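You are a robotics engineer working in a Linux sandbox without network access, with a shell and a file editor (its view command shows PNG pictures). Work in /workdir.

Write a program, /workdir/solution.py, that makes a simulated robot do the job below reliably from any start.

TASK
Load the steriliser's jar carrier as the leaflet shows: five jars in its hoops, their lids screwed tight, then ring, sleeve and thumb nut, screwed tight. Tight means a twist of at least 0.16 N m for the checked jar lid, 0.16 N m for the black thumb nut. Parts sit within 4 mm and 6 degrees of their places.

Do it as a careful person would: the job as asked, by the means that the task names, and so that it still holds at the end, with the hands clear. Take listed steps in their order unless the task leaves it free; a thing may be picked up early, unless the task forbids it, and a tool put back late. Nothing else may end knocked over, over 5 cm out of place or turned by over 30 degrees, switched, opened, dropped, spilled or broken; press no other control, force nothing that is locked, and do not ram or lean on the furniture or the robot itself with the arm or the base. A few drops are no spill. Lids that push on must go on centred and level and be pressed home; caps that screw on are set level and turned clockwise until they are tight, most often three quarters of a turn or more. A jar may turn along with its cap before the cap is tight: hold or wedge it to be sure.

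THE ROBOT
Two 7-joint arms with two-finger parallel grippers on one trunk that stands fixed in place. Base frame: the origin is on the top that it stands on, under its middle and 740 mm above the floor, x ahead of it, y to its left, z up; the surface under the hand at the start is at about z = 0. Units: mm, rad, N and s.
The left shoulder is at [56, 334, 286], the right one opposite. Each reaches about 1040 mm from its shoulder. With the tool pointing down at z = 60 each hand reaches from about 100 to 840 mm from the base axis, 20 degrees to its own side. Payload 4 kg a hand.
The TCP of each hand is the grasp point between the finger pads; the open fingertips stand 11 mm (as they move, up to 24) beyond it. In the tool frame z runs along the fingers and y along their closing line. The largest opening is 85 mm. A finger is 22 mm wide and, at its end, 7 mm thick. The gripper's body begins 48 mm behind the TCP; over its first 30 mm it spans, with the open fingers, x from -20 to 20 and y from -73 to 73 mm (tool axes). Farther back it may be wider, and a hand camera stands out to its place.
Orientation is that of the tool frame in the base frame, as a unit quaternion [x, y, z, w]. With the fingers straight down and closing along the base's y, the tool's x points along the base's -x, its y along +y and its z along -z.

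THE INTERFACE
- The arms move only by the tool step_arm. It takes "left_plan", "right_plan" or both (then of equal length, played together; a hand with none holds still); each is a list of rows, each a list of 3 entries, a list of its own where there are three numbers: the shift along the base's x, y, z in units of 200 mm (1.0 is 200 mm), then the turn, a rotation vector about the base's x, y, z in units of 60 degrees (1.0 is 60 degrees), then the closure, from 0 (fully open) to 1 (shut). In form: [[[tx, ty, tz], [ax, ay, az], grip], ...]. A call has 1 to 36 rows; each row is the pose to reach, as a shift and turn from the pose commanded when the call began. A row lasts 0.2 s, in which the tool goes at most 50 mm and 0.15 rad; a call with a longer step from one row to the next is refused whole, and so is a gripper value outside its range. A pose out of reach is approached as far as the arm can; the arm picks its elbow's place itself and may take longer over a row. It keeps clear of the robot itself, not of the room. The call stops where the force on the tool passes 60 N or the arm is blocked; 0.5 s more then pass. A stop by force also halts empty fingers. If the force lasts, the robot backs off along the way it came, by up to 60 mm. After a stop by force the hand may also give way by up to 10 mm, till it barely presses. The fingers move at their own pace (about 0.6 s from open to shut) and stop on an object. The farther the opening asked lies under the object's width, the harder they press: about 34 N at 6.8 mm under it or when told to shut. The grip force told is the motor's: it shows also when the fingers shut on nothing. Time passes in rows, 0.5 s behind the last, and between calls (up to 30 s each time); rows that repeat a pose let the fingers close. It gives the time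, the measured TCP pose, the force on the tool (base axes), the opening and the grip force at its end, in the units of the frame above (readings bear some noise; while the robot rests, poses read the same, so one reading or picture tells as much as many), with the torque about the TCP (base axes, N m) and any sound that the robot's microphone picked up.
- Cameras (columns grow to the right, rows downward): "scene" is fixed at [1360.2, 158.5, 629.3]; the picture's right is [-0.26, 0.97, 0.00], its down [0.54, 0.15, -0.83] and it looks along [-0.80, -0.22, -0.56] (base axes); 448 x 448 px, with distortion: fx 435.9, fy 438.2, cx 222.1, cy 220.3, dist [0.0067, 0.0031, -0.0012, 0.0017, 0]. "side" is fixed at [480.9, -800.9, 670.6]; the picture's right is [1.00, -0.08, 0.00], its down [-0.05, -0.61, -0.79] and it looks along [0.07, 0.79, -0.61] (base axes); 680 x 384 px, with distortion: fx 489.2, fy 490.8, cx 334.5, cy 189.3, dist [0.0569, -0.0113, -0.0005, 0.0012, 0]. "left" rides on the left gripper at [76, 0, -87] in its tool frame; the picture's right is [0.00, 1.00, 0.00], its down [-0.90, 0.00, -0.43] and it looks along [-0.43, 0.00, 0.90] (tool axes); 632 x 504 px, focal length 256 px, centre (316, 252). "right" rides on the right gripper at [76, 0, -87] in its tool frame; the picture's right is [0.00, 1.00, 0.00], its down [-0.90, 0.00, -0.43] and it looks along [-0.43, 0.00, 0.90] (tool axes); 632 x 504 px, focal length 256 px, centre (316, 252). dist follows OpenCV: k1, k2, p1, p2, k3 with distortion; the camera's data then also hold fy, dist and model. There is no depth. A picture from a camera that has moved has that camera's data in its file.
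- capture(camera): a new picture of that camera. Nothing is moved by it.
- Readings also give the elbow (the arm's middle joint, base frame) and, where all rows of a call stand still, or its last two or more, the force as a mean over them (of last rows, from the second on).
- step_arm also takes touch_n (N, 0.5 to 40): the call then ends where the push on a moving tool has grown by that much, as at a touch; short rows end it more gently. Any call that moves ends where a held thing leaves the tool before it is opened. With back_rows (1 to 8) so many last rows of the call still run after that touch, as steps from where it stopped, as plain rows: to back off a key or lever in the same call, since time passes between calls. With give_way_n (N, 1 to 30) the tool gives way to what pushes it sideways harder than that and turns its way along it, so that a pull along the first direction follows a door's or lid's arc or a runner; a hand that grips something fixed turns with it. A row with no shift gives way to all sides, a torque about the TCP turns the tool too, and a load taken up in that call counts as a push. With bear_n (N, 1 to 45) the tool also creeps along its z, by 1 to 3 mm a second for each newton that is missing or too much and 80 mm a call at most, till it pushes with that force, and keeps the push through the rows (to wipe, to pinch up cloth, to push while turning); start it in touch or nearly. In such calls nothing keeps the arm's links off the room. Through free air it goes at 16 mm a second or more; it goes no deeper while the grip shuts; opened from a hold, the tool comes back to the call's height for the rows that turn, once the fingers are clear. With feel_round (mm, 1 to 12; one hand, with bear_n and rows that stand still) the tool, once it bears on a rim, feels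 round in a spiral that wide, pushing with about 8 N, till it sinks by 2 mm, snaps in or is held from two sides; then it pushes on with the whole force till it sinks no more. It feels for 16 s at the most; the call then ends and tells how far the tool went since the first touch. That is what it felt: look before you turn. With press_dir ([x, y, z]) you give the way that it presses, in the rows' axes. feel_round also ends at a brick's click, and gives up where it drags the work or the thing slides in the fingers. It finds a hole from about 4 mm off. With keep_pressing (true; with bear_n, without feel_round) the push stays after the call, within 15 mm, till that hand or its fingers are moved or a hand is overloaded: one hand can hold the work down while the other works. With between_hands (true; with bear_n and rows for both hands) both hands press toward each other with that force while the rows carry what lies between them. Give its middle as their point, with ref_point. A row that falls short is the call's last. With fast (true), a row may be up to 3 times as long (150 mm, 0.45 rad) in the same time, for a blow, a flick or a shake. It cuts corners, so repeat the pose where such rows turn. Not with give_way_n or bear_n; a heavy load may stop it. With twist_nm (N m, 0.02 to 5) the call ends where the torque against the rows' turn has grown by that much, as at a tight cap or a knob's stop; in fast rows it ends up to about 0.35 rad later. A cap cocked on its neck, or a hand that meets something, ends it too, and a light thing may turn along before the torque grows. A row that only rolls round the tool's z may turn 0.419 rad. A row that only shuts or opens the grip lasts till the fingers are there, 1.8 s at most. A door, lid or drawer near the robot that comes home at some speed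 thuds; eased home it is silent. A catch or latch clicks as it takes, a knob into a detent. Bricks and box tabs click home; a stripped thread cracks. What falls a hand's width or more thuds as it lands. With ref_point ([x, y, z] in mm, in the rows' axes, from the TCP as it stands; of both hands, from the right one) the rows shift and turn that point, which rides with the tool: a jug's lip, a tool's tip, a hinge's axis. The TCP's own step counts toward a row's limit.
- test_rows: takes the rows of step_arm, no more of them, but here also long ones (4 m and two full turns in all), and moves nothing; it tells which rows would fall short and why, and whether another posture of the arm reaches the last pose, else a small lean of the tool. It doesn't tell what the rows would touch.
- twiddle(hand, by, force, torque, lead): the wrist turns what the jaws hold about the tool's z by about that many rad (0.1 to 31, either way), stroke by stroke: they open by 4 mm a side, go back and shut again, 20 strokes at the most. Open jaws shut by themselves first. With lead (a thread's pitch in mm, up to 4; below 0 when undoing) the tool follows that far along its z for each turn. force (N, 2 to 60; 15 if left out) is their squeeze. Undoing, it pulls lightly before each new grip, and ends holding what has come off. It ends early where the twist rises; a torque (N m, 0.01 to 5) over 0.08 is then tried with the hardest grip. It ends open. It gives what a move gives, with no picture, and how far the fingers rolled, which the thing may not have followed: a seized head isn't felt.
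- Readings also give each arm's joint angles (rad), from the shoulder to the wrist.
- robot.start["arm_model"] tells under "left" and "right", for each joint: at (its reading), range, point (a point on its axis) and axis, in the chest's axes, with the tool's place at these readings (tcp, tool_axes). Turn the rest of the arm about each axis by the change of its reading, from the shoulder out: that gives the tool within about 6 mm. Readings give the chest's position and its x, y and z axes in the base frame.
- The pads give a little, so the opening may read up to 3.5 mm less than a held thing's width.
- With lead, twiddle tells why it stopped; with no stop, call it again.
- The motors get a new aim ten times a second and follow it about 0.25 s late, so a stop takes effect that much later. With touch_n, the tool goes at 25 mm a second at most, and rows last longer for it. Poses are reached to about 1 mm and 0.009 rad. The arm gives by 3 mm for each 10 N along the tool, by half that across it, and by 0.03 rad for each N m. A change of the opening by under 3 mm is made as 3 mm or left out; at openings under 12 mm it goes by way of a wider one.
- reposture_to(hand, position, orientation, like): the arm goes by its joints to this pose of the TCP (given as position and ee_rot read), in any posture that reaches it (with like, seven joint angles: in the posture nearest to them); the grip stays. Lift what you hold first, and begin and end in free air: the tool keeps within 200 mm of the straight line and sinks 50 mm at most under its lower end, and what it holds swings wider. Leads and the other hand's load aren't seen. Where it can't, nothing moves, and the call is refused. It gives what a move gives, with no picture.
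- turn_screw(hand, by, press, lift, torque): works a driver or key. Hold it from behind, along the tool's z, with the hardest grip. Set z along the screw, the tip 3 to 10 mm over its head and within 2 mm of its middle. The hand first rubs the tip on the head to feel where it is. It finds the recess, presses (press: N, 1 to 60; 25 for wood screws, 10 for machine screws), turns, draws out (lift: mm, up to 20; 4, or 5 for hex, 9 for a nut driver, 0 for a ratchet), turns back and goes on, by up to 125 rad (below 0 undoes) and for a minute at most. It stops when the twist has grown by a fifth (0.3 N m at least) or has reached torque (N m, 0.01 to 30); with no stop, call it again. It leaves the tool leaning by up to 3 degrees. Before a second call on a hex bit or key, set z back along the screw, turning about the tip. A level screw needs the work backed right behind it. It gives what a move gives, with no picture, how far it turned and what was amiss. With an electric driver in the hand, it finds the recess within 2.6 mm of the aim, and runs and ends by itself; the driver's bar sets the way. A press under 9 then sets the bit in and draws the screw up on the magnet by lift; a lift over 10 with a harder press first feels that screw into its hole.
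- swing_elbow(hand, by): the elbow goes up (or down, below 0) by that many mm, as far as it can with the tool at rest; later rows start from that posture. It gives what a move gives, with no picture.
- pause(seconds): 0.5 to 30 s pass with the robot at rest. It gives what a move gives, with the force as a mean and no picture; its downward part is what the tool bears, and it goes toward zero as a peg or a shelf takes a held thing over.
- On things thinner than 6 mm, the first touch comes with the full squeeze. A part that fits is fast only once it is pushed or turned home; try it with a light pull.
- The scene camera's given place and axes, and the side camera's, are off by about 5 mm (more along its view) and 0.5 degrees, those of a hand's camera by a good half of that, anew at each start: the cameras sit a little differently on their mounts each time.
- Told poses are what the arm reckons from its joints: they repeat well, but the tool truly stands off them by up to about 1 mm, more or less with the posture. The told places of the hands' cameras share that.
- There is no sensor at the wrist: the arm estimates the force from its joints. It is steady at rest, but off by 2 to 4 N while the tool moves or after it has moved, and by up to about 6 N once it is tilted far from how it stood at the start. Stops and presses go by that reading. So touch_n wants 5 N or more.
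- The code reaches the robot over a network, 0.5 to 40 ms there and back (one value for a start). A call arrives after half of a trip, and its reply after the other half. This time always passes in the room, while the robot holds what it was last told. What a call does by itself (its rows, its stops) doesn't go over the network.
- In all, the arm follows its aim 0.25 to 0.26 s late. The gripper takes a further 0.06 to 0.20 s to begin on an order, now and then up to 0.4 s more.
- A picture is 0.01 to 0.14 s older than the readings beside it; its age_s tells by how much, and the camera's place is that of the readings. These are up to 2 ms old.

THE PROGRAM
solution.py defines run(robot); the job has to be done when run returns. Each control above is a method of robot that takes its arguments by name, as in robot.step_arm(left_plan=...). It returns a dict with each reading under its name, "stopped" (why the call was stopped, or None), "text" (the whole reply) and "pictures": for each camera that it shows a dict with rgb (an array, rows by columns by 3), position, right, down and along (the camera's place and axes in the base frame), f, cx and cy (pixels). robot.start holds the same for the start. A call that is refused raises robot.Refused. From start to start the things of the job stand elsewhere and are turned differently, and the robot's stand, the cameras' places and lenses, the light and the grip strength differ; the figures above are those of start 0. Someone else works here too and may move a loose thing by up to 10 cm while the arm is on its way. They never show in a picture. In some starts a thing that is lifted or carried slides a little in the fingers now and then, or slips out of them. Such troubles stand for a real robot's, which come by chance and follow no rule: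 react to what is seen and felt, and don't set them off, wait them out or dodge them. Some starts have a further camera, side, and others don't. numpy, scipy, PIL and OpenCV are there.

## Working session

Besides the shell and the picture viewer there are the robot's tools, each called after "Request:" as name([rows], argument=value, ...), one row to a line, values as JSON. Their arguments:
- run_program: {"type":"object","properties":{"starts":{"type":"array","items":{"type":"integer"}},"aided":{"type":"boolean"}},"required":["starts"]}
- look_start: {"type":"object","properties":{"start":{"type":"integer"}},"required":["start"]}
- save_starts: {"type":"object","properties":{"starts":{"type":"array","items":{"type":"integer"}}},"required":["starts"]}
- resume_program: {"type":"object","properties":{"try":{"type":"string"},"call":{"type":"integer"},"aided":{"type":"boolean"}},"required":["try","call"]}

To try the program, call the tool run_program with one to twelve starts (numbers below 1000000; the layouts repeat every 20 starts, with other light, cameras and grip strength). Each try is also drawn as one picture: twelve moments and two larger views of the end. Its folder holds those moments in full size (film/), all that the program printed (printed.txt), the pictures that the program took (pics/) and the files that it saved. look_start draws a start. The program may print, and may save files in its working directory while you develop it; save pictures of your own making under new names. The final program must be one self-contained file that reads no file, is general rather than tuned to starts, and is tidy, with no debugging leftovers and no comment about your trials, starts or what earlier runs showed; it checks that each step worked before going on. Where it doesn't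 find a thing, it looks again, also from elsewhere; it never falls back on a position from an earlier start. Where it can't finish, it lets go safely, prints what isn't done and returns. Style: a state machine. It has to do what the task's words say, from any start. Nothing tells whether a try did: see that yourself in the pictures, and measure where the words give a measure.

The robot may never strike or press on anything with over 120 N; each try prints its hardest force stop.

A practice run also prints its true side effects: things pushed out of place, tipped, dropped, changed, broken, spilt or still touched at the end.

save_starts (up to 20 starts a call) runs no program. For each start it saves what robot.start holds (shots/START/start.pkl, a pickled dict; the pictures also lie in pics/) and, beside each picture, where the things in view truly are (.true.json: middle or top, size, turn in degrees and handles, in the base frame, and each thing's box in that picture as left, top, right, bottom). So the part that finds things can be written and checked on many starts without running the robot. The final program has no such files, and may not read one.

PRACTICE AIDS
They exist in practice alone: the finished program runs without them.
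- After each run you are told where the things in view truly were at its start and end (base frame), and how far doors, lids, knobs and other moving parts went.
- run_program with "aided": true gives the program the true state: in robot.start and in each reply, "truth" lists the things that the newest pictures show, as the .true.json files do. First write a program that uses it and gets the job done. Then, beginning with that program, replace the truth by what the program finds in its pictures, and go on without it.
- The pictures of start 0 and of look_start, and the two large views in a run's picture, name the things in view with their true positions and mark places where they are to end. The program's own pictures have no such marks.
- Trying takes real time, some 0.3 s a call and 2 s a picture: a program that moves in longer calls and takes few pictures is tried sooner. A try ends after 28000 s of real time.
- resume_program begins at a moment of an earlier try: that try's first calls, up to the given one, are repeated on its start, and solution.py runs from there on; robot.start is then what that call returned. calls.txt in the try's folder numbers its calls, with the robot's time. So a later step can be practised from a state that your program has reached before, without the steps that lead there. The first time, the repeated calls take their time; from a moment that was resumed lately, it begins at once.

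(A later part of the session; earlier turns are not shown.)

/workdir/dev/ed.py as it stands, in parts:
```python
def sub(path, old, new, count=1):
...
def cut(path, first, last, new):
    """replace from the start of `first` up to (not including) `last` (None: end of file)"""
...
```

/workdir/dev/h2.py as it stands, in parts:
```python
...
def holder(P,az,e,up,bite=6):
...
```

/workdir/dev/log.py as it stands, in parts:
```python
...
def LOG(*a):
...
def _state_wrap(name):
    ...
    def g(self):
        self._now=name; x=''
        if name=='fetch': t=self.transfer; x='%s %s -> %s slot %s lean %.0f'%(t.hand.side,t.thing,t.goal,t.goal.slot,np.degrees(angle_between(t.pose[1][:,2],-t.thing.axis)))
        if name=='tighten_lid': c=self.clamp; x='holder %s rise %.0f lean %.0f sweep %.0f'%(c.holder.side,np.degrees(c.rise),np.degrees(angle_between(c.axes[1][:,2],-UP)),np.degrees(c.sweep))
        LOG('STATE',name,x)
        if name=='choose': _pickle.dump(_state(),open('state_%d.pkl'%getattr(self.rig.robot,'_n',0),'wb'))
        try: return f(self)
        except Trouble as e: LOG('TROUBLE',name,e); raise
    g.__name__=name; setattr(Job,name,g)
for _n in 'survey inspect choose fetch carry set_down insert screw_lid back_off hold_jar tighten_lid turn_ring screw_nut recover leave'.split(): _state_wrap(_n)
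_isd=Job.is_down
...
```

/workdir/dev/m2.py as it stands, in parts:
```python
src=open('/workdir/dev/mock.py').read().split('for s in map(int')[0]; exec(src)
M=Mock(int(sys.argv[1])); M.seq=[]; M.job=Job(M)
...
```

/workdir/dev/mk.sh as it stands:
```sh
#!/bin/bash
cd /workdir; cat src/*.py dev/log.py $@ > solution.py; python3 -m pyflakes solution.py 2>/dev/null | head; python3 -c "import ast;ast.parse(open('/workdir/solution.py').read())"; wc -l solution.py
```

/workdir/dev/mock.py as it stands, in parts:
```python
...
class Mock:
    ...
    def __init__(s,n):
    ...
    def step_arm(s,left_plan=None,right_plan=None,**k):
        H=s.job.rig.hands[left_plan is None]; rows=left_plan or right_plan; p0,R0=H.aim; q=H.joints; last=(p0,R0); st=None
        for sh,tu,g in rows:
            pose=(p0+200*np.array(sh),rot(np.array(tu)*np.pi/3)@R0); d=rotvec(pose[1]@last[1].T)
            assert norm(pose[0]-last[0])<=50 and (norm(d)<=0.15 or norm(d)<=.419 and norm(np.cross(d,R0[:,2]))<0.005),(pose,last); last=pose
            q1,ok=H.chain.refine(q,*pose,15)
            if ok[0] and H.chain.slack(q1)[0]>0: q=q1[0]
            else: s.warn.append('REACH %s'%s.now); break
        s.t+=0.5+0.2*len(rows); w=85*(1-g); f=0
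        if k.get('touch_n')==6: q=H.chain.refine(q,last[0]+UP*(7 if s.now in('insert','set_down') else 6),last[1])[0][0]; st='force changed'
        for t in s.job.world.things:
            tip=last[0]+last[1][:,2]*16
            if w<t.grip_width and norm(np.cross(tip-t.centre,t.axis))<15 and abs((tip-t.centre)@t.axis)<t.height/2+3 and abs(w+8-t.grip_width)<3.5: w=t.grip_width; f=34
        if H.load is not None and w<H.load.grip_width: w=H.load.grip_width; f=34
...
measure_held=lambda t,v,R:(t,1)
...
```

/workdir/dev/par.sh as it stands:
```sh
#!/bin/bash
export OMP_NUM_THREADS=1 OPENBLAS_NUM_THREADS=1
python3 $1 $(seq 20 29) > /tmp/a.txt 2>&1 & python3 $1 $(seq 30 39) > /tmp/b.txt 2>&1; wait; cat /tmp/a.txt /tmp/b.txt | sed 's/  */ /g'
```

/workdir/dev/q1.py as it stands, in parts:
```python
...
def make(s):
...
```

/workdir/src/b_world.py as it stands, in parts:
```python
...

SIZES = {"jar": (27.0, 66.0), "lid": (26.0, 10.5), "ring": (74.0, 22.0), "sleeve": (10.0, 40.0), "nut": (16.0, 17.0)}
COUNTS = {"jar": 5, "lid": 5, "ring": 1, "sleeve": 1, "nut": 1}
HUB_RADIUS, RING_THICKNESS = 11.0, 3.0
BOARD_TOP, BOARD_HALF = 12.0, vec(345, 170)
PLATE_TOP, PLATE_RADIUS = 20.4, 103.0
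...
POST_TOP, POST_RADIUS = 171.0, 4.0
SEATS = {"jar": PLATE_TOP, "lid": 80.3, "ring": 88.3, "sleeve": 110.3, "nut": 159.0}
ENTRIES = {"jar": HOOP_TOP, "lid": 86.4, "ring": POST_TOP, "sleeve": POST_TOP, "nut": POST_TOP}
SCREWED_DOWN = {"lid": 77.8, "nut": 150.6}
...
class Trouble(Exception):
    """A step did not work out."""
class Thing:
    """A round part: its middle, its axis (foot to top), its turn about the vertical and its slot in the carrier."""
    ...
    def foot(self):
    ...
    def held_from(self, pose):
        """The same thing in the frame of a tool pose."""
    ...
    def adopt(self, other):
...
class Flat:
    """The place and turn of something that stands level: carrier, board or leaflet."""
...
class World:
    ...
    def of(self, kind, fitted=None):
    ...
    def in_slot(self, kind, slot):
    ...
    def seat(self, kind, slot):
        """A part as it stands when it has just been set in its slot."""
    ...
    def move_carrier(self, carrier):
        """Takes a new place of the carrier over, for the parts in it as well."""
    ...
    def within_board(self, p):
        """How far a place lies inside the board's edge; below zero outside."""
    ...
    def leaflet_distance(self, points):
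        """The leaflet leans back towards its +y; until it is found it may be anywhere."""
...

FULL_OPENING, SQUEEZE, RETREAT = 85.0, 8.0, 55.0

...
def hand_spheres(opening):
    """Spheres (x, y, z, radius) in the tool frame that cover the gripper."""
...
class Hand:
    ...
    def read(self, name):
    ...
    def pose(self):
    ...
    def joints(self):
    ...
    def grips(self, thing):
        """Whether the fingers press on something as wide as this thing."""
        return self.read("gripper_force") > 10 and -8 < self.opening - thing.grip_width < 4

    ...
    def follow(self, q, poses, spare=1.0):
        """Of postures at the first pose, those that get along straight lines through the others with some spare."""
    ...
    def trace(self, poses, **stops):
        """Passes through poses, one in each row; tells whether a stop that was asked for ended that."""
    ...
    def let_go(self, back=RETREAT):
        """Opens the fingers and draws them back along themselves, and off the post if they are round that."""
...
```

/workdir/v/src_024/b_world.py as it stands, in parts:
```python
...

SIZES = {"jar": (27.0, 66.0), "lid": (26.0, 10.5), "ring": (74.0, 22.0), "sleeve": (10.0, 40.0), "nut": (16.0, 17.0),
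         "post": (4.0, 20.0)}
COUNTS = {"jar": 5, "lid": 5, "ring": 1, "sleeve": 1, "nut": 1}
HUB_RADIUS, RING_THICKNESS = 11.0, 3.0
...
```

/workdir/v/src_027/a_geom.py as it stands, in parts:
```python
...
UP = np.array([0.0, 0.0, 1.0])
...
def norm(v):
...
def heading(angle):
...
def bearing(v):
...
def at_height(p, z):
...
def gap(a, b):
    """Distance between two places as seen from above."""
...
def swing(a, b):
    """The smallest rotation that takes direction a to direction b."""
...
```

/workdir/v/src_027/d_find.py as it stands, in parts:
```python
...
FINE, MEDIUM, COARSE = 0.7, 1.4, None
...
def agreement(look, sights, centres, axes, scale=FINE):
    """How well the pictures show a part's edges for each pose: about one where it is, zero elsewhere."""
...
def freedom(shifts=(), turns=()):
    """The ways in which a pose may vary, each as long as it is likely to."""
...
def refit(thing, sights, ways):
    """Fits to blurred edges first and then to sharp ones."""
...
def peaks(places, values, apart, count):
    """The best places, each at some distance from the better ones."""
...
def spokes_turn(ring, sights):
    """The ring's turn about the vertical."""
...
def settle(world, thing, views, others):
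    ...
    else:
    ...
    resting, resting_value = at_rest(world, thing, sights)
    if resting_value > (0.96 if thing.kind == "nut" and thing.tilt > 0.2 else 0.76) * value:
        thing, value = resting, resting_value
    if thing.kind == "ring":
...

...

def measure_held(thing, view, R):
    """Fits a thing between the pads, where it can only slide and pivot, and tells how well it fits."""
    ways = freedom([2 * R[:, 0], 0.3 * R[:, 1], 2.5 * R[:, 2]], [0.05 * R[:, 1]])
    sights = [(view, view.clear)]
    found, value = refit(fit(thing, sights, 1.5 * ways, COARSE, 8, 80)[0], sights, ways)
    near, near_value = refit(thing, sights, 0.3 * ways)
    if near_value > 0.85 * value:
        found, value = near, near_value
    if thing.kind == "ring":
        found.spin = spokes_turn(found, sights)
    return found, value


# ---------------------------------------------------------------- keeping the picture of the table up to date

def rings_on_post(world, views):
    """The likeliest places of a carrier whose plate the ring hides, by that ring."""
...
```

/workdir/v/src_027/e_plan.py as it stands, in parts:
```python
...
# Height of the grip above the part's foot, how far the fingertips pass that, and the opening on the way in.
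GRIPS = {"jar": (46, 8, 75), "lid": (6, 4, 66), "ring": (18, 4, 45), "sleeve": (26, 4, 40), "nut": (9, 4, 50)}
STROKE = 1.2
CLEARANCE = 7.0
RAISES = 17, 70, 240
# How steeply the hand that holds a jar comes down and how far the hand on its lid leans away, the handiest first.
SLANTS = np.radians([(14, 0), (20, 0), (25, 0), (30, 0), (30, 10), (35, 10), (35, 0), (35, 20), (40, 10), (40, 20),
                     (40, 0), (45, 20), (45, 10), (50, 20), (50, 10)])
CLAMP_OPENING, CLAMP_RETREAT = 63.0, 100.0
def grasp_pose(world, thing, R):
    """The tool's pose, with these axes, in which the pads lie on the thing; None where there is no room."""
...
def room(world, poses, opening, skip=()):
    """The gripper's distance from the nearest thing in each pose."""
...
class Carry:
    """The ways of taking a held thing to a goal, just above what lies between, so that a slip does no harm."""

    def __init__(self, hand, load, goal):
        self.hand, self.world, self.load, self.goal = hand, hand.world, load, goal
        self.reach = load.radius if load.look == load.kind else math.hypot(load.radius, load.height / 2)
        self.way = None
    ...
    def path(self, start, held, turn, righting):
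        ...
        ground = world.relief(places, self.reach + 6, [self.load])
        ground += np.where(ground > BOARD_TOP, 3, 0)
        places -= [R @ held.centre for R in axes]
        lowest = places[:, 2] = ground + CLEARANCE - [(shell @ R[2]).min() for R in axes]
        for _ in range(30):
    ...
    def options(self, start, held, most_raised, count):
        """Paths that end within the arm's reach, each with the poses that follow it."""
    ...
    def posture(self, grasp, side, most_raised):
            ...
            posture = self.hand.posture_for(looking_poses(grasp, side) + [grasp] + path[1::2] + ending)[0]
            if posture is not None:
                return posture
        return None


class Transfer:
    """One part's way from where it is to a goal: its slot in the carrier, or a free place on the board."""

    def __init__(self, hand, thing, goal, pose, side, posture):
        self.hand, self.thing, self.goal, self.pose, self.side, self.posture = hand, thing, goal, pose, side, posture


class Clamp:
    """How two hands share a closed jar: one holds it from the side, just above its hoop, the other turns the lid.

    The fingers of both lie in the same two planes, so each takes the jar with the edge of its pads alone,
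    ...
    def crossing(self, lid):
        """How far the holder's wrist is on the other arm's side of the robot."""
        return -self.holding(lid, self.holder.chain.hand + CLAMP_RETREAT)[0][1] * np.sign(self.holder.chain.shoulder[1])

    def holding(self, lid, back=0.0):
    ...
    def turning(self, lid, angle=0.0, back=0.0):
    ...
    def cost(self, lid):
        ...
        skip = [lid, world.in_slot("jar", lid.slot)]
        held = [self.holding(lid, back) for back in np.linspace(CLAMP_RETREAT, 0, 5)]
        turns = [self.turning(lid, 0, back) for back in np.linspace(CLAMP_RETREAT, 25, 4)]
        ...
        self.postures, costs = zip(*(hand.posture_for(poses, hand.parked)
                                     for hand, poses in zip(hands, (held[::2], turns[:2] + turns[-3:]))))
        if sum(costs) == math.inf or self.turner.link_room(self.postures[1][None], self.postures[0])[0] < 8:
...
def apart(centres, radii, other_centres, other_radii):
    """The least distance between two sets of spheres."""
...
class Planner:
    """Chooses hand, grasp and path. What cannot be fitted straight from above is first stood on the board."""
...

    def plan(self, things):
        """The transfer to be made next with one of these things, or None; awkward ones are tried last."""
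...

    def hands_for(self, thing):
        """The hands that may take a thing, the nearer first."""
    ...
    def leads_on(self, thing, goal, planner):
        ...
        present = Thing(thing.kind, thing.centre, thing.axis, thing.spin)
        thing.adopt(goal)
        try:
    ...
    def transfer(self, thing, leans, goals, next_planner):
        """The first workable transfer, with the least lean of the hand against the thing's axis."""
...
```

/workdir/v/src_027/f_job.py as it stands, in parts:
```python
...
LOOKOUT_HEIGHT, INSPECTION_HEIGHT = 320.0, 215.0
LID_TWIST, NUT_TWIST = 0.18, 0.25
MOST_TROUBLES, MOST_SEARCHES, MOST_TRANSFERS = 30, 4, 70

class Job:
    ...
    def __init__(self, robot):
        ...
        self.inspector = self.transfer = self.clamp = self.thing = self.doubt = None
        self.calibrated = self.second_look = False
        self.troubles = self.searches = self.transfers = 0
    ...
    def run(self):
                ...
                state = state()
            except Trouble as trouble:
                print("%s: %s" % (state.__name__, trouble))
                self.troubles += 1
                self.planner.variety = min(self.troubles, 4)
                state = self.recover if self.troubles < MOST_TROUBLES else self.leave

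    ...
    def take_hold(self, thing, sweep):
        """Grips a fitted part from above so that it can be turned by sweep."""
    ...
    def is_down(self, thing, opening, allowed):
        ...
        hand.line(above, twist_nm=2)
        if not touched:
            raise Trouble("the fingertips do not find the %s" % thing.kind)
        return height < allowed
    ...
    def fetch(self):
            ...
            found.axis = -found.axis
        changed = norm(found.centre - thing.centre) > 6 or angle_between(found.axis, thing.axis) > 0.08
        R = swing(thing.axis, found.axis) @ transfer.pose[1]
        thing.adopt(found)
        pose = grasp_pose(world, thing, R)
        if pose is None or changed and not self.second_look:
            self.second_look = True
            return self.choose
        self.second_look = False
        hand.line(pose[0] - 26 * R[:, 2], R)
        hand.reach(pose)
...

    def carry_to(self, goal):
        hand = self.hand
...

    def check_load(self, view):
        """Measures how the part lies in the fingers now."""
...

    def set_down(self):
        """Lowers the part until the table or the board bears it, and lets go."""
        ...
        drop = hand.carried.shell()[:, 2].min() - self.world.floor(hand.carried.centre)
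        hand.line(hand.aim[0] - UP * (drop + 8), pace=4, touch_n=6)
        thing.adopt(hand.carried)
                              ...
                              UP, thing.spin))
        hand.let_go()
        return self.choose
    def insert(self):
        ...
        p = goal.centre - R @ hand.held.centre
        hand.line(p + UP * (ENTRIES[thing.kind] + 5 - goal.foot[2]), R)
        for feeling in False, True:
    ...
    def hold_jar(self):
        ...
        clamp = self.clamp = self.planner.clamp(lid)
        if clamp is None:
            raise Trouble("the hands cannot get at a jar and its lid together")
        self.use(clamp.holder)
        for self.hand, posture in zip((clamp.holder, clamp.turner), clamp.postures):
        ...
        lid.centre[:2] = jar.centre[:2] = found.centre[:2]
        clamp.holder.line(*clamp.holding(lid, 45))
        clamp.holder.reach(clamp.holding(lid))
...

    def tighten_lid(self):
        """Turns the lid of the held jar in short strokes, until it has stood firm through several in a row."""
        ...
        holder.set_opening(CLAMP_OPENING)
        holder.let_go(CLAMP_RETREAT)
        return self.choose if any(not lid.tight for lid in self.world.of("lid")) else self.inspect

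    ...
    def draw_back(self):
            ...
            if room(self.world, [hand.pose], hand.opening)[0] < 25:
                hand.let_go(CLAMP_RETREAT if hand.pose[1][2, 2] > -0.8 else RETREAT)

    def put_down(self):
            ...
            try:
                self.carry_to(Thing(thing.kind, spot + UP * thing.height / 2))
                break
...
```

```bash
cd /workdir; time dev/par.sh dev/h8.py
```

```text
 0: | 135 e50 l10 r d40 y-60 c10 | -153 e35 l10 l d-20 y-84 c10 | -81 e14 l0 r d-30 y463 c5 | -9 e14 l0 r d-45 y357 c18 | 63 e14 l0 l d15 y453 c8 8s
 1: | 135 e50 l10 l d-40 y385 c8 | -153 e14 l0 r d40 y351 c7 | -81 e14 l0 r d-35 y378 c5 | -9 e50 l10 r d-45 y177 c13 | 63 e14 l0 l d15 y524 c8 15s
 2: | -179 e50 l10 l d-40 y129 c11 | -107 e14 l0 r d-5 y493 c6 | -35 e14 l0 r d-35 y473 c9 | 37 e14 l0 l d35 y388 c8 | 109 e14 l0 l d0 y408 c5 5s
 3: | 134 e50 l10 r d40 y-100 c11 | -154 e14 l0 r d45 y398 c12 | -82 e14 l0 r d-35 y412 c5 | -10 e30 l0 r d-45 y294 c11 | 62 e14 l0 l d15 y485 c8 7s
 4: | 135 e40 l0 r d45 y-36 c11 | -153 e35 l10 l d-20 y-84 c10 | -81 e14 l0 r d-30 y463 c6 | -9 e14 l0 r d-45 y357 c19 | 63 e14 l0 l d15 y453 c8 7s
 5: | 136 e40 l0 l d-45 y330 c10 | -152 e40 l10 l d-30 y-67 c10 | -80 e14 l0 r d-30 y501 c5 | -8 e14 l0 r d-45 y387 c18 | 64 e14 l0 l d15 y419 c8 8s
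 6: | 180 e40 l0 l d-45 y104 c13 | -108 e20 l0 r d45 y551 c19 | -36 e25 l0 r d-35 y537 c12 | 36 e14 l0 l d30 y288 c8 | 108 e14 l0 l d-5 y337 c6 5s
 7: | 135 e50 l10 l d-40 y315 c8 | -153 e35 l10 l d-20 y-83 c10 | -81 e14 l0 r d-30 y462 c5 | -9 e14 l0 r d-45 y356 c18 | 63 e14 l0 l d15 y454 c8 7s
 8: | NONE | -153 e35 l10 l d-20 y-83 c10 | -81 e14 l0 r d-30 y462 c5 | -9 e14 l0 r d-45 y356 c18 | 63 e14 l0 l d5 y433 c8 8s
 9: | -135 e50 l10 r d45 y429 c11 | -63 e25 l0 r d-10 y534 c11 | 9 e40 l0 l d45 y175 c10 | 81 e14 l0 l d30 y349 c5 | 153 e14 l0 l d-40 y308 c8 12s
10: | 135 e50 l10 l d-40 y315 c8 | -153 e35 l10 l d-20 y-83 c10 | -81 e14 l0 r d-30 y462 c5 | -9 e14 l0 r d-45 y356 c18 | 63 e14 l0 l d15 y454 c8 8s
11: | 135 e40 l0 r d45 y-36 c11 | -153 e35 l10 l d-20 y-84 c10 | -81 e14 l0 r d-30 y463 c6 | -9 e14 l0 r d-45 y357 c19 | 63 e14 l0 l d15 y453 c8 7s
12: | 180 e50 l10 l d-40 y50 c10 | -108 e20 l0 r d45 y551 c20 | -36 e25 l0 r d-30 y524 c12 | 36 e14 l0 l d30 y288 c7 | 108 e14 l0 l d-5 y337 c5 5s
13: | 180 e50 l10 l d-30 y110 c11 | -108 e14 l0 r d-5 y474 c6 | -36 e14 l0 r d-35 y461 c9 | 36 e14 l0 l d35 y401 c7 | 108 e14 l0 l d0 y427 c5 5s
14: | 135 e35 l0 l d-45 y390 c10 | -153 e35 l10 l d-20 y-83 c10 | -81 e14 l0 r d-30 y462 c6 | -9 e14 l0 r d-45 y356 c19 | 63 e14 l0 l d20 y460 c8 6s
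15: | 180 e50 l10 l d-45 y74 c14 | -108 e14 l0 r d45 y555 c19 | -36 e25 l0 r d-35 y530 c11 | 36 e14 l0 l d30 y294 c8 | 108 e14 l0 l d0 y334 c6 5s
16: | 135 e45 l10 l d-40 y342 c10 | -153 e35 l10 l d-20 y-83 c10 | -81 e14 l0 r d-30 y462 c5 | -9 e14 l0 r d-45 y356 c18 | 63 e14 l0 l d10 y445 c8 7s
17: | -47 e14 l0 r d-25 y420 c8 | 25 e30 l0 l d40 y389 c8 | 97 e14 l0 l d-15 y499 c8 | 169 e25 l0 l d30 y-91 c11 | -119 e14 l0 r d5 y413 c6 5s
18: | 135 e50 l10 r d45 y-72 c14 | -153 e35 l10 l d-10 y-108 c11 | -81 e14 l0 r d-25 y439 c5 | -9 e14 l0 r d-40 y298 c13 | 63 e14 l0 l d10 y480 c9 6s
19: | 135 e35 l0 r d45 y-37 c12 | -153 e35 l10 l d-20 y-83 c10 | -81 e14 l0 r d-30 y462 c6 | -9 e14 l0 r d-45 y356 c19 | 63 e14 l0 l d15 y454 c8 7s
real	1m22.203s
user	2m21.398s
sys	0m1.301s
```

```bash
cd /workdir; cat > dev/h9.py <<'E'
exec(open("/workdir/dev/h2.py").read().split("\nif __na"+"me")[0])
import collections
for s in map(int,sys.argv[1:]):
    s%=20; t0=time.time()
    w,rig=make(s); P=Planner(rig)
    w.things=[t for t in w.things if t.kind not in('jar','lid')]
    for k in range(5): w.things.append(w.seat('jar',k))
    for k in range(5): l=w.seat('lid',k); l.centre[2]=83; w.things.append(l)
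    lid=min(w.of('lid'),key=lambda l:w.leaflet_distance(l.centre[None])[0]); rad=bearing(lid.centre-w.carrier.centre)
    line='%2d: d%.0f'%(s,w.leaflet_distance(lid.centre[None])[0])
    for back in 0,40,100:
        best=None
        for slant in SLANTS:
            for d in range(-50,51,5):
                for rolls in itertools.product((0,np.pi),repeat=2):
                    c=Clamp(rig.hands[0],rad+np.radians(d),slant,rolls); skip=[lid,w.in_slot('jar',lid.slot)]
                    held=[c.holding(lid,b) for b in np.linspace(back,0,5)]
                    if room(w,held,63,skip).min()<1.5 or room(w,held,63,skip+['carrier']).min()<2.5: continue
                    body=hand_spheres(63); body=body[body[:,3]>0]
                    turns=[c.turning(lid,a) for a in (c.sweep,0,-c.sweep)]
                    bodies=[(p+body[:,:3]@R.T,body[:,3]) for p,R in [held[-1]]+turns]
                    if min(apart(*bodies[0],*b)-4 for b in bodies[1:])<2.5 or room(w,turns,63,skip).min()<2.5: continue
                    best=best or (np.degrees(slant).round().tolist(),[]); 
                    best[1].append('%d%s'%(d,'u' if c.axes[0][2,0]>0 else 'd'))
            if best: break
        line+=' | %d %s %s'%(back,best and best[0],best and ' '.join(sorted(set(best[1]))))
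    print(line,flush=True)
E
time dev/par.sh dev/h9.py
```

```text
 0: d131 | 0 [40.0, 0.0] 45d | 40 [45.0, 10.0] 40d | 100 [50.0, 10.0] -45d 40d 45d
 1: d133 | 0 [35.0, 0.0] -45d | 40 [40.0, 0.0] -45d | 100 [50.0, 10.0] -35d -40d -45d 45d
 2: d150 | 0 [25.0, 0.0] 45d | 40 [30.0, 0.0] 45d | 100 [35.0, 0.0] 45d
 3: d134 | 0 [40.0, 10.0] 40d | 40 [40.0, 0.0] 45d | 100 [50.0, 10.0] -45d 35d 40d 45d
 4: d156 | 0 [30.0, 0.0] -45d 45d | 40 [35.0, 0.0] -45d 45d | 100 [40.0, 0.0] -45d 45d
 5: d149 | 0 [25.0, 0.0] -45d | 40 [35.0, 0.0] -45d | 100 [40.0, 10.0] -40d
 6: d150 | 0 [30.0, 0.0] -45d | 40 [35.0, 0.0] -45d | 100 [40.0, 0.0] -45d
 7: d143 | 0 [35.0, 0.0] 45d | 40 [40.0, 0.0] -45d 45d | 100 [50.0, 10.0] -35d -40d -45d 35d 40d 45d
 8: d117 | 0 [50.0, 10.0] -45d 45d | 40 [50.0, 10.0] -45d 45d | 100 None None
 9: d120 | 0 [50.0, 10.0] -40d -45d 40d 45d | 40 [50.0, 10.0] -45d 45d | 100 [50.0, 10.0] -45d 45d
10: d141 | 0 [35.0, 0.0] -45d | 40 [40.0, 0.0] -45d | 100 [50.0, 10.0] -35d -40d -45d 35d 40d 45d
11: d151 | 0 [30.0, 0.0] 45d | 40 [35.0, 0.0] 45d | 100 [40.0, 0.0] 45d
12: d123 | 0 [25.0, 0.0] 45d | 40 [35.0, 0.0] 45d | 100 [50.0, 10.0] -40d -45d
13: d150 | 0 [30.0, 0.0] -45d | 40 [35.0, 0.0] -45d | 100 [40.0, 0.0] -45d
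14: d161 | 0 [20.0, 0.0] -45d -45u | 40 [25.0, 0.0] -45d | 100 [30.0, 0.0] -45d
15: d127 | 0 [50.0, 10.0] -35d -40d -45d 35d 40d 45d | 40 [50.0, 10.0] -40d -45d 40d 45d | 100 [50.0, 10.0] -45d 40d 45d
16: d148 | 0 [35.0, 0.0] -45d 45d | 40 [40.0, 0.0] -45d 45d | 100 [45.0, 10.0] -40d 40d
17: d183 | 0 [14.0, 0.0] 30u 35u 40u 45u | 40 [14.0, 0.0] 30u 35u 40u 45u | 100 [14.0, 0.0] 30u 35u 40u 45u
18: d121 | 0 [50.0, 10.0] -45d 40d 45d | 40 [50.0, 10.0] -45d 40d 45d | 100 [50.0, 10.0] 45d
19: d156 | 0 [20.0, 0.0] 45d 45u | 40 [25.0, 0.0] 45d | 100 [30.0, 0.0] 45d
real	0m17.194s
user	0m30.653s
sys	0m0.204s
```

```bash
cd /workdir; cat dev/tw.py; python3 dev/tw.py runs/027_start* runs/026_start* runs/025_start* 2>&1 | grep -v "rise 14" | cut -c1-220
```

```text
import sys,re
for d in sys.argv[1:]:
    L=open(d+'/log.txt').read().split('\n'); print(d[5:]); cur=None
    for i,l in enumerate(L):
        if 'STATE' in l:
            if cur: print('  ',cur); cur=None
            if 'STATE tighten_lid' in l: m=re.search(r'holder (\w)\w+ rise (\d+) lean (\d+) sweep (\d+)',l); cur='%s e%s l%s s%s:'%m.groups()
        elif cur and 'TW' in l:
            m=re.search(r' w ([\d.]+) ([\d.]+) .*TW (\S+) (\S+)',l); w,f,a,b=map(float,m.groups())
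            m2=re.search(r' w ([\d.]+) ([\d.]+) .*TW (\S+) (\S+)',L[i+1])
            if 'twist_nm=0.5' in l and f>10 and m2:
                w2,f2,a2,b2=map(float,m2.groups()); cur+=' %.2f/%.2f%s(%.0f)'%(a-a2,b2-b,'S' if 'stop' in l or 'ended' in l else '',f)
        elif cur and 'TROUBLE' in l: cur+=' '+l[6:]
027_start60
   l e14 l0 s17: -0.01/0.02S(32) -0.20/-0.24S(32)
   r e14 l0 s17: -0.02/0.00S(32) -0.34/-0.28S(32)
   l e40 l10 s9: 0.23/0.18(32) -0.01/-0.09S(32)
   r e14 l0 s17: -0.10/-0.09S(32) -0.27/-0.23S(30)
   l e50 l10 s5: 0.18/0.24(32) 0.21/0.12(32) 0.29/0.29(32) -0.18/-0.15S(32) -0.29/-0.31S(32) -0.03/0.00S(33)
027_start61
   r e14 l0 s17: 0.45/0.50(19) -0.06/-0.02S(24)
   l e14 l0 s17: 0.41/0.36(23) -0.08/-0.01S(23)
   r e14 l0 s17: 0.23/0.06(24) -0.10/-0.11S(22) 0.16/0.31(21)
   l e35 l0 s9: 0.24/0.22(23) 0.18/0.11(22) 0.16/0.19(23) 0.16/0.12(23) 0.09/0.22(23) 0.14/0.14(23) 0.08/0.06(23) 0.18/0.18(24) 0.15/0.08(24) 0.18/0.24(23) TROUBLE tighten_lid a lid does not get tight
   l e35 l0 s9: 0.00/-0.06S(24) -0.23/-0.23S(24)
   r e50 l10 s5: -0.02/0.03(24) 0.01/-0.02(24) 0.00/-0.05(24) 0.01/0.05(24) -0.02/0.00(20) -0.04/0.05(24) 0.26/0.05(24) 0.18/0.29(23) 0.33/0.47(23) 0.44/0.45(22) 0.25/0.13(22)
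027_start62
027_start66
   l e14 l0 s17: 0.01/0.03S(32) -0.07/-0.11S(31)
   r e25 l0 s17: 0.29/-0.02(32) -0.09/-0.12S(29) -0.12/-0.23S(32)
   l e14 l0 s17: -0.29/-0.18S(33) -0.04/-0.01S(30)
   r e20 l0 s17: -0.07/-0.07S(30) -0.12/-0.29S(31)
   l e40 l10 s9: 0.15/0.28(32) -0.10/-0.19S(32)
027_start68
   l e14 l0 s17: -0.11/-0.16S(29) -0.09/-0.13S(28)
   r e14 l0 s17: -0.13/-0.18S(32) -0.15/-0.06S(35)
   r e14 l0 s17: -0.22/-0.23S(28) -0.21/-0.20S(30)
   l e40 l0 s6: 0.18/0.19(31) 0.34/0.34(35) -0.01/0.00S(29)
   l e35 l10 s12: 0.53/0.52(36) -0.27/-0.20S(26)
027_start69
   l e35 l0 s9: 0.37/0.39(39) -0.02/-0.03S(38)
   r e45 l10 s7: 0.17/0.19(38) 0.22/0.30(38) 0.04/0.01S(38) -0.16/-0.06S(39)
   l e14 l0 s17: -0.20/-0.18S(39) -0.23/-0.14S(37)
   r e25 l0 s17: -0.13/-0.10S(37) -0.08/-0.17S(38)
   l e14 l0 s17: 0.03/-0.01S(38) -0.12/-0.11S(38)
027_start70
   l e35 l0 s9: 0.18/0.30(30) 0.54/0.59(27)
   l e14 l0 s17: -0.09/-0.12S(29) -0.07/0.04S(30)
   r e20 l0 s17: 0.37/0.22(28) -0.30/-0.14S(27)
   l e30 l0 s12: 0.29/0.28(30) -0.22/-0.26S(27)
   r e14 l0 s17: 0.29/0.46(30) -0.15/-0.11S(28)
027_start71
   r e35 l0 s9: 0.31/0.21(37) 0.31/0.11(35)
   r e14 l0 s17: 0.39/0.47(36) -0.11/-0.08S(35)
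   l e14 l0 s17: 0.46/0.52(33) -0.08/-0.17S(37)
   r e14 l0 s17: 0.30/0.25(35) -0.07/-0.08S(35)
   l e35 l10 s12: 0.34/0.30(37) -0.18/-0.10S(37)
027_start73
   l e45 l10 s7: 0.14/0.20(26) -0.21/-0.06S(26) -0.08/-0.25S(27) 0.27/0.40(25)
   r e14 l0 s17: -0.26/-0.43S(26) -0.14/-0.14S(27)
   l e14 l0 s17: -0.08/-0.11S(26) -0.05/-0.05S(26)
   r e14 l0 s17: 0.12/0.15(26) -0.02/-0.05S(26) -0.22/-0.37S(27)
   l e14 l0 s17: -0.09/-0.09S(27) -0.11/-0.06S(27)
027_start77
   l e14 l0 s17: 0.25/0.22(26) -0.10/-0.11S(26)
   r e14 l0 s17: 0.42/0.22(30) -0.04/-0.05S(28)
   l e14 l0 s17: 0.12/0.04(26) 0.02/0.01S(26) 0.01/0.00S(26)
   l e30 l0 s12: 0.19/0.19(30) 0.27/0.20(26)
   r e14 l0 s17: 0.30/0.26(28) -0.25/-0.12S(27)
026_start40
026_start41
026_start42
026_start46
026_start48
026_start49
026_start50
026_start51
026_start53
026_start57
025_start2
025_start4
```

```bash
cd /workdir; cat > /tmp/e2.py <<'E'
exec(open('/workdir/dev/ed.py').read())
sub(B,'85.0, 8.0, 55.0','85.0, 8.0, 50.0')
sub(E,'self.holder.chain.hand + CLAMP_RETREAT)','self.holder.chain.hand + 100)')
sub(E,'held = [self.holding(lid, back) for back in np.linspace(CLAMP_RETREAT, 0, 5)]','held = [self.holding(lid, back) for back in np.linspace(RETREAT, 0, 3)]')
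sub(E,'(held[::2], turns[:2] + turns[-3:])','(held, turns[:2] + turns[-3:])')
sub(F,'''        holder.let_go(CLAMP_RETREAT)
''','''        holder.let_go()
''')
sub(F,'hand.let_go(CLAMP_RETREAT if hand.pose[1][2, 2] > -0.8 else RETREAT)','hand.let_go()')
sub(F,'clamp.holding(lid, 45)','clamp.holding(lid, RETREAT - 8)')
E
python3 /tmp/e2.py; time dev/par.sh dev/h8.py;  time dev/par.sh dev/h7.py
```

```text
 0: | 135 e50 l10 l d-40 y282 c10 | -153 e25 l0 l d-20 y-83 c12 | -81 e14 l0 r d-30 y418 c5 | -9 e14 l0 r d-40 y298 c13 | 63 e14 l0 l d15 y406 c8 5s
 1: | 135 e45 l10 l d-40 y377 c8 | -153 e14 l0 r d35 y293 c6 | -81 e14 l0 r d-35 y334 c5 | -9 e40 l0 r d-45 y187 c10 | 63 e14 l0 l d25 y485 c8 11s
 2: | -179 e50 l10 l d-30 y73 c11 | -107 e14 l0 r d-5 y448 c6 | -35 e14 l0 r d-35 y428 c9 | 37 e14 l0 l d35 y342 c8 | 109 e14 l0 l d0 y362 c5 5s
 3: | 134 e45 l10 r d40 y-99 c11 | -154 e14 l0 r d40 y340 c8 | -82 e14 l0 r d-35 y368 c5 | -10 e20 l0 r d-45 y280 c17 | 62 e14 l0 l d15 y438 c9 4s
 4: | 135 e40 l0 r d45 y-36 c11 | -153 e25 l0 l d-20 y-83 c12 | -81 e14 l0 r d-30 y418 c6 | -9 e14 l0 r d-40 y298 c14 | 63 e14 l0 l d15 y406 c8 5s
 5: | 136 e40 l0 l d-45 y292 c10 | -152 e30 l0 l d-25 y-95 c7 | -80 e14 l0 r d-30 y456 c5 | -8 e14 l0 r d-40 y328 c12 | 64 e14 l0 l d15 y372 c8 6s
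 6: | 180 e40 l0 l d-45 y77 c13 | -108 e14 l0 r d35 y543 c11 | -36 e25 l0 r d-40 y502 c12 | 36 e14 l0 l d30 y243 c8 | 108 e14 l0 l d-5 y289 c6 5s
 7: | 135 e45 l10 r d40 y-60 c9 | -153 e30 l0 l d-20 y-80 c6 | -81 e14 l0 r d-30 y417 c5 | -9 e14 l0 r d-40 y297 c13 | 63 e14 l0 l d15 y407 c8 6s
 8: | 135 e50 l10 l d-45 y284 c13 | -153 e30 l0 l d-20 y-80 c6 | -81 e14 l0 r d-30 y417 c5 | -9 e14 l0 r d-40 y297 c13 | 63 e14 l0 l d10 y399 c9 6s
 9: | -135 e50 l10 r d45 y397 c13 | -63 e25 l0 r d-15 y498 c11 | 9 e30 l0 l d45 y174 c11 | 81 e14 l0 l d30 y304 c5 | 153 e14 l0 l d-35 y250 c6 7s
10: | 135 e45 l10 l d-40 y307 c8 | -153 e30 l0 l d-20 y-80 c6 | -81 e14 l0 r d-30 y417 c5 | -9 e14 l0 r d-40 y297 c13 | 63 e14 l0 l d15 y407 c8 6s
11: | 135 e40 l0 r d45 y-36 c11 | -153 e25 l0 l d-20 y-83 c12 | -81 e14 l0 r d-30 y418 c5 | -9 e14 l0 r d-40 y298 c13 | 63 e14 l0 l d15 y406 c8 5s
12: | 180 e50 l10 l d-40 y29 c11 | -108 e14 l0 r d35 y543 c12 | -36 e25 l0 r d-40 y502 c11 | 36 e14 l0 l d30 y243 c7 | 108 e14 l0 l d-5 y289 c5 5s
13: | 180 e50 l10 l d-20 y54 c11 | -108 e14 l0 r d-5 y430 c6 | -36 e14 l0 r d-35 y415 c9 | 36 e14 l0 l d35 y355 c7 | 108 e14 l0 l d0 y381 c5 5s
14: | 135 e35 l0 l d-45 y349 c10 | -153 e30 l0 l d-20 y-80 c6 | -81 e14 l0 r d-30 y417 c6 | -9 e14 l0 r d-40 y297 c14 | 63 e14 l0 l d15 y407 c9 5s
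15: | 180 e50 l10 l d-40 y36 c13 | -108 e14 l0 r d35 y536 c10 | -36 e14 l0 r d-20 y465 c15 | 36 e14 l0 l d30 y250 c8 | 108 e14 l0 l d0 y288 c6 4s
16: | 135 e45 l10 l d-40 y307 c8 | -153 e30 l0 l d-20 y-80 c6 | -81 e14 l0 r d-30 y417 c5 | -9 e14 l0 r d-40 y297 c13 | 63 e14 l0 l d10 y399 c9 6s
17: | -47 e14 l0 r d-25 y373 c8 | 25 e30 l0 l d40 y349 c8 | 97 e14 l0 l d-10 y454 c9 | 169 e25 l0 l d30 y-76 c12 | -119 e14 l0 r d5 y369 c6 5s
18: | 135 e50 l10 r d40 y-93 c12 | -153 e35 l10 l d-10 y-96 c10 | -81 e14 l0 r d-25 y392 c6 | -9 e14 l0 r d-40 y262 c11 | 63 e14 l0 l d15 y442 c9 7s
19: | 135 e35 l0 r d45 y-37 c11 | -153 e30 l0 l d-20 y-80 c7 | -81 e14 l0 r d-30 y417 c6 | -9 e14 l0 r d-40 y297 c14 | 63 e14 l0 l d15 y407 c8 6s
20 ok 263 []
21 ok 242 []
22 ok 274 []
23 ok 260 []
24 ok 256 []
25 ok 254 []
26 ok 261 []
27 ok 265 []
28 ok 262 []
29 ok 224 []
30 ok 257 []
31 ok 249 []
32 ok 266 []
33 ok 269 []
34 ok 254 []
35 ok 260 []
36 ok 254 []
37 ok 256 []
38 ok 273 []
39 ok 248 []
real	1m0.413s
user	1m51.373s
sys	0m1.298s

real	1m15.954s
user	2m19.289s
sys	0m0.985s
```

```bash
cd /workdir; cat > /tmp/e3.py <<'E'
exec(open('/workdir/dev/ed.py').read())
sub(B,'-8 < self.opening - thing.grip_width < 4','-4 < self.opening - thing.grip_width < 3')
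cut(D,'def measure_held(','# ---------------------------------------------------------------- keeping the picture','''def measure_held(thing, view, R):
    """Fits a thing between the pads and tells how well it fits; it counts as slid only where that shows clearly."""
    sights, ways = [(view, view.clear)], freedom([R[:, 0], 0.4 * R[:, 1], R[:, 2]], [0.02 * R[:, 1]])
    centres = thing.centre + np.array([x * R[:, 0] + z * R[:, 2] for x in range(-14, 15) for z in range(15)])
    values = agreement(thing.look, sights, centres, np.tile(thing.axis, (len(centres), 1)), MEDIUM)
    found, value = max((refit(Thing(thing.kind, centre, thing.axis, thing.spin), sights, ways)
                        for centre in peaks(centres, values, 4, 3)), key=lambda result: result[1])
    unmoved = refit(thing, sights, 0.5 * ways)[1]
    if value < 1.2 * unmoved or norm(found.centre - thing.centre) < 2.5:
        found, value = Thing(thing.kind, thing.centre, thing.axis, thing.spin), unmoved
    if thing.kind == "ring":
        found.spin = spokes_turn(found, sights)
    return found, value


''')
sub(D,'''    if resting_value > (0.96 if thing.kind == "nut" and thing.tilt > 0.2 else 0.76) * value:
''','''    on_edge = thing.kind == "nut" and thing.tilt > 0.2 and -thing.radius - 3 < world.within_board(thing.centre) < 5
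    if resting_value > (0.96 if on_edge else 0.76) * value:
''')
sub(E,'''    def __init__(self, hand, load, goal):
        self.hand, self.world, self.load, self.goal = hand, hand.world, load, goal
''','''    def __init__(self, hand, load, goal, clearance=CLEARANCE):
        self.hand, self.world, self.load, self.goal, self.clearance = hand, hand.world, load, goal, clearance
''')
sub(E,'np.where(ground > BOARD_TOP, 3, 0)','np.where(ground > BOARD_TOP, 5, 0)')
sub(E,'ground + CLEARANCE - [','ground + self.clearance - [')
sub(E,'''            if posture is not None:
                return posture
        return None


class Transfer''','''            if posture is not None:
                return posture
        return None

    def onward(self, start, held):
        """The lowest path from a start pose that the arm can follow from its present posture, or None."""
        hand = self.hand
        for most_raised in RAISES:
            for path, ending in self.options(start, held, most_raised, 12):
                if len(hand.follow(hand.joints[None], [hand.aim, start] + path[1::2] + ending, 0)[0]):
                    return path
        return None


class Transfer''')
sub(F,'''LID_TWIST, NUT_TWIST = 0.18, 0.25
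''','''# How far above its seat a part may seem to stop and yet be in its place: at once, and after feeling round.
LEEWAY = {"jar": (13, 13), "lid": (1.3, 6), "ring": (13, 13), "sleeve": (13, 13), "nut": (4.5, 7)}
LID_TWIST, NUT_TWIST = 0.18, 0.25
CARRIER_SHIFT = 40.0
''')
sub(F,'self.calibrated = self.second_look = False','self.calibrated = self.shifted = False')
sub(F,'''            except Trouble as trouble:
                print("%s: %s" % (state.__name__, trouble))
                self.troubles += 1
                self.planner.variety = min(self.troubles, 4)
''','''            except Exception as trouble:
                print("%s: %s" % (state.__name__, trouble))
                self.troubles += 1
                self.planner.vary()
''')
sub(E,'''    def plan(self, things):''','''    def vary(self):
        """Lets chance have more say in the choices, so that what did not work is not merely repeated."""
        self.variety = min(self.variety + 1, 4)

    def plan(self, things):''')
sub(F,'''        if not touched:
            raise Trouble("the fingertips''','''        if not touched or height < -1.3:
            raise Trouble("the fingertips''')
cut(F,'        changed = norm(found.centre','        hand.line(pose[0] - 26','''        R = swing(thing.axis, found.axis) @ transfer.pose[1]
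        thing.adopt(found)
        pose = None if transfer.goal.fitted and thing.tilt > 0.07 else grasp_pose(world, thing, R)
        if pose is None or Carry(hand, thing, transfer.goal).onward(pose, thing.held_from(pose)) is None:
            self.planner.vary()
            return self.choose
''')
cut(F,'    def carry_to(self, goal):','    def check_load','''    def carry_to(self, goal, clearance=CLEARANCE):
        hand = self.hand
        path = Carry(hand, hand.load, goal, clearance).onward(hand.aim, hand.held)
        if path is None:
            raise Trouble("there is no way to carry the %s" % goal.kind)
        hand.trace(path)

''')
sub(F,'UP * (drop + 8), pace=4','UP * (drop + 12), pace=4')
cut(F,'        hand.line(p + UP * (ENTRIES','        thing.adopt(goal)','''        above = at_height(p, max(hand.aim[0][2], p[2] + ENTRIES[thing.kind] + 7 - goal.foot[2]))
        hand.line(above, R)
        if not self.lower_to(p[2], LEEWAY[thing.kind]):
            hand.line(at_height(hand.aim[0], above[2]), twist_nm=2)
            raise Trouble("the %s does not go down in its place" % thing.kind)
''')
sub(F,'''    def set_down(self):''','''    def lower_to(self, z, leeways):
        """Lowers the held part until it rests, feels round if that is on a rim, and tells whether it got down."""
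        hand = self.hand
        for feeling, leeway in zip((False, True), leeways):
            if feeling:
                hand.line(dwell=2, bear_n=8, feel_round=5)
            if hand.pose[0][2] > z + leeway and not hand.line(at_height(hand.aim[0], z - 9), pace=5, touch_n=6):
                return False
            if hand.pose[0][2] < z + leeway:
                return True
        return False

    def set_down(self):''')
sub(F,'self.carry_to(Thing(thing.kind, spot + UP * thing.height / 2))','self.carry_to(Thing(thing.kind, spot + UP * thing.height / 2), CLEARANCE + 12)')
sub(F,'''        except Trouble as trouble:
            print("leave''','''        except Exception as trouble:
            print("leave''')
sub(F,'''        if clamp is None:
            raise Trouble("the hands cannot get at a jar and its lid together")
''','''        if clamp is None and not self.shifted:
            return self.shift_carrier
        if clamp is None:
            raise Trouble("the hands cannot get at a jar and its lid together")
''')
sub(F,'''    def tighten_lid(self):''','''    def shift_carrier(self):
        """Draws the carrier by its post a little away from the leaflet, to make room for the hands."""
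        world, post = self.world, Thing("post", at_height(self.world.carrier.centre, POST_TOP - 25))
        before = world.carrier
        shift = -CARRIER_SHIFT * heading(world.leaflet.yaw + np.pi / 2)
        self.take_hold(post, 0)
        self.shifted = True
        self.hand.line(self.hand.aim[0] + shift, pace=4, twist_nm=2)
        world.move_carrier(Flat(*self.hand.pose[0][:2], before.yaw))
        self.hand.let_go()
        return self.survey

    def tighten_lid(self):''')
sub('/workdir/dev/log.py',"except Trouble as e: LOG('TROUBLE',name,e); raise","except Exception as e: LOG('TROUBLE',name,e,'' if isinstance(e,Trouble) else 'CRASH '+_tb.format_exc()); raise")
sub('/workdir/dev/log.py',"hold_jar tighten_lid turn_ring","hold_jar shift_carrier tighten_lid turn_ring")
sub('/workdir/dev/mock.py',"hold_jar tighten_lid turn_ring","hold_jar shift_carrier tighten_lid turn_ring")
sub('/workdir/dev/mock.py',"UP*(7 if s.now in('insert','set_down') else 6)","UP*{'insert':9,'set_down':12}.get(s.now,6)")
E
python3 /tmp/e3.py; grep -h -A1 "STATE carry" runs/027*/log.txt runs/025*/log.txt runs/024*/log.txt| grep -o " w [0-9.]* " | sort -k2 -n | uniq -c | awk '{printf "%s:%s ",$3,$1}'; echo; grep -h -B1 "STATE tighten_lid" runs/027*/log.txt | grep -o " w [0-9.]* " | sort -k2 -n | uniq -c | awk '{printf "%s:%s ",$3,$1}'
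```

```text
14.4:1 18.2:1 18.3:1 18.4:2 18.5:4 18.8:1 18.9:3 19.5:4 19.6:4 20.0:1 20.3:1 20.4:3 21.2:2 21.8:1 21.9:1 22.0:2 22.1:2 30.7:1 30.8:2 31.2:3 31.3:1 31.4:1 31.5:1 31.6:2 31.9:1 32.0:5 44.0:1 51.1:2 51.2:5 51.3:1 51.4:1 51.5:9 51.6:2 51.7:6 51.8:4 51.9:4 52.0:16 52.1:4 52.3:5 52.4:9 52.5:17 52.6:6 53.0:1 53.1:5 53.2:8 53.3:4 53.4:4 53.5:6 53.6:21 53.7:4 53.8:5 53.9:8 54.0:13 54.1:6 
53.0:3 53.2:7 53.3:3 53.4:1 53.5:4 53.6:9 53.7:4 53.8:4 53.9:4 54.0:4 54.1:3 
```

```bash
cd /workdir; cat > /tmp/e4.py <<'E'
exec(open('/workdir/dev/ed.py').read())
sub(B,'''SIZES = {"jar": (27.0, 66.0), "lid": (26.0, 10.5), "ring": (74.0, 22.0), "sleeve": (10.0, 40.0), "nut": (16.0, 17.0)}
''','''SIZES = {"jar": (27.0, 66.0), "lid": (26.0, 10.5), "ring": (74.0, 22.0), "sleeve": (10.0, 40.0), "nut": (16.0, 17.0),
         "post": (4.0, 70.0)}
''')
sub(B,'''"sleeve": POST_TOP, "nut": POST_TOP}''','''"sleeve": POST_TOP, "nut": POST_TOP, "post": POST_TOP}''')
sub(E,'''"sleeve": (26, 4, 40), "nut": (9, 4, 50)}
''','''"sleeve": (26, 4, 40), "nut": (9, 4, 50),
         "post": (12, 4, 20)}
''')
sub(F,'CARRIER_SHIFT = 40.0\n','')
sub(E,'CLEARANCE = 7.0\n','CLEARANCE, CARRIER_SHIFT = 7.0, 40.0\n')
sub(E,'''    def hands_for(self, thing):''','''    def roomier_place(self, lid):
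        """A free place for the carrier, close by, at which the hands could get at this lid and its jar, or None."""
        world, present = self.world, self.world.carrier
        for turn in np.radians([0, 45, -45, 90, -90, 135, -135, 180]):
            place = present.centre + CARRIER_SHIFT * heading(world.leaflet.yaw - np.pi / 2 + turn)
            crowded = any(gap(place, t.centre) < PLATE_RADIUS + t.radius + 8 for t in world.things if not t.fitted)
            if world.within_board(place) > 90 and not crowded:
                world.move_carrier(Flat(*place[:2], present.yaw))
                clamp = self.clamp(lid)
                world.move_carrier(present)
                if clamp is not None:
                    return place
        return None

    def hands_for(self, thing):''')
sub(F,'''        if clamp is None and not self.shifted:
            return self.shift_carrier
        if clamp is None:
            raise Trouble("the hands cannot get at a jar and its lid together")
''','''        if clamp is None:
            return self.shift_carrier
''')
cut(F,'    def shift_carrier(self):','    def tighten_lid','''    def shift_carrier(self):
        """Draws the carrier a little by its post, once at most, where there is no room for the hands at a jar."""
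        world = self.world
        place = None if self.shifted else self.planner.roomier_place(self.thing)
        if place is None:
            raise Trouble("the hands cannot get at a jar and its lid together")
        self.take_hold(Thing("post", at_height(world.carrier.centre, POST_TOP - SIZES["post"][1] / 2)), 0)
        self.shifted = True
        self.hand.line(at_height(place, self.hand.aim[0][2]), pace=4, twist_nm=2)
        world.move_carrier(Flat(*self.hand.pose[0][:2], world.carrier.yaw))
        self.hand.let_go()
        return self.inspect

''')
E
python3 /tmp/e4.py; cat > dev/force_shift.py <<'E'

_clamp=Planner.clamp
def _forced(self,lid):
    c=_clamp(self,lid); j=_JOB[0]
    if c is not None and c.rise>0.85 and not j.shifted and j._now=='hold_jar': return None
    return c
Planner.clamp=_forced
E
time dev/par.sh dev/mock.py
```

```text
0 sim 920 cpu 32 tr 18 
1 sim 907 cpu 40 tr 18 
2 sim 817 cpu 29 tr 13 
3 sim 860 cpu 27 tr 17 
4 sim 878 cpu 33 tr 17 
5 sim 898 cpu 32 tr 17 
6 sim 841 cpu 30 tr 14 
7 sim 883 cpu 37 tr 16 
8 sim 932 cpu 34 tr 19 
9 sim 876 cpu 35 tr 18 
10 sim 944 cpu 30 tr 19 
11 sim 916 cpu 32 tr 17 
12 sim 854 cpu 37 tr 14 
13 sim 834 cpu 25 tr 14 
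14 sim 924 cpu 33 tr 17 
15 sim 851 cpu 26 tr 15 
16 sim 914 cpu 35 tr 18 
17 sim 922 cpu 31 tr 19 
18 sim 994 cpu 40 tr 21 
19 sim 931 cpu 38 tr 17 
real	5m30.319s
user	10m46.473s
sys	0m6.196s
```

```bash
cd /workdir; dev/mk.sh dev/force_shift.py; df -h /workdir | tail -1
```

```text
2295 solution.py
/dev/vda        252G  1.7G   80G   2% /
```

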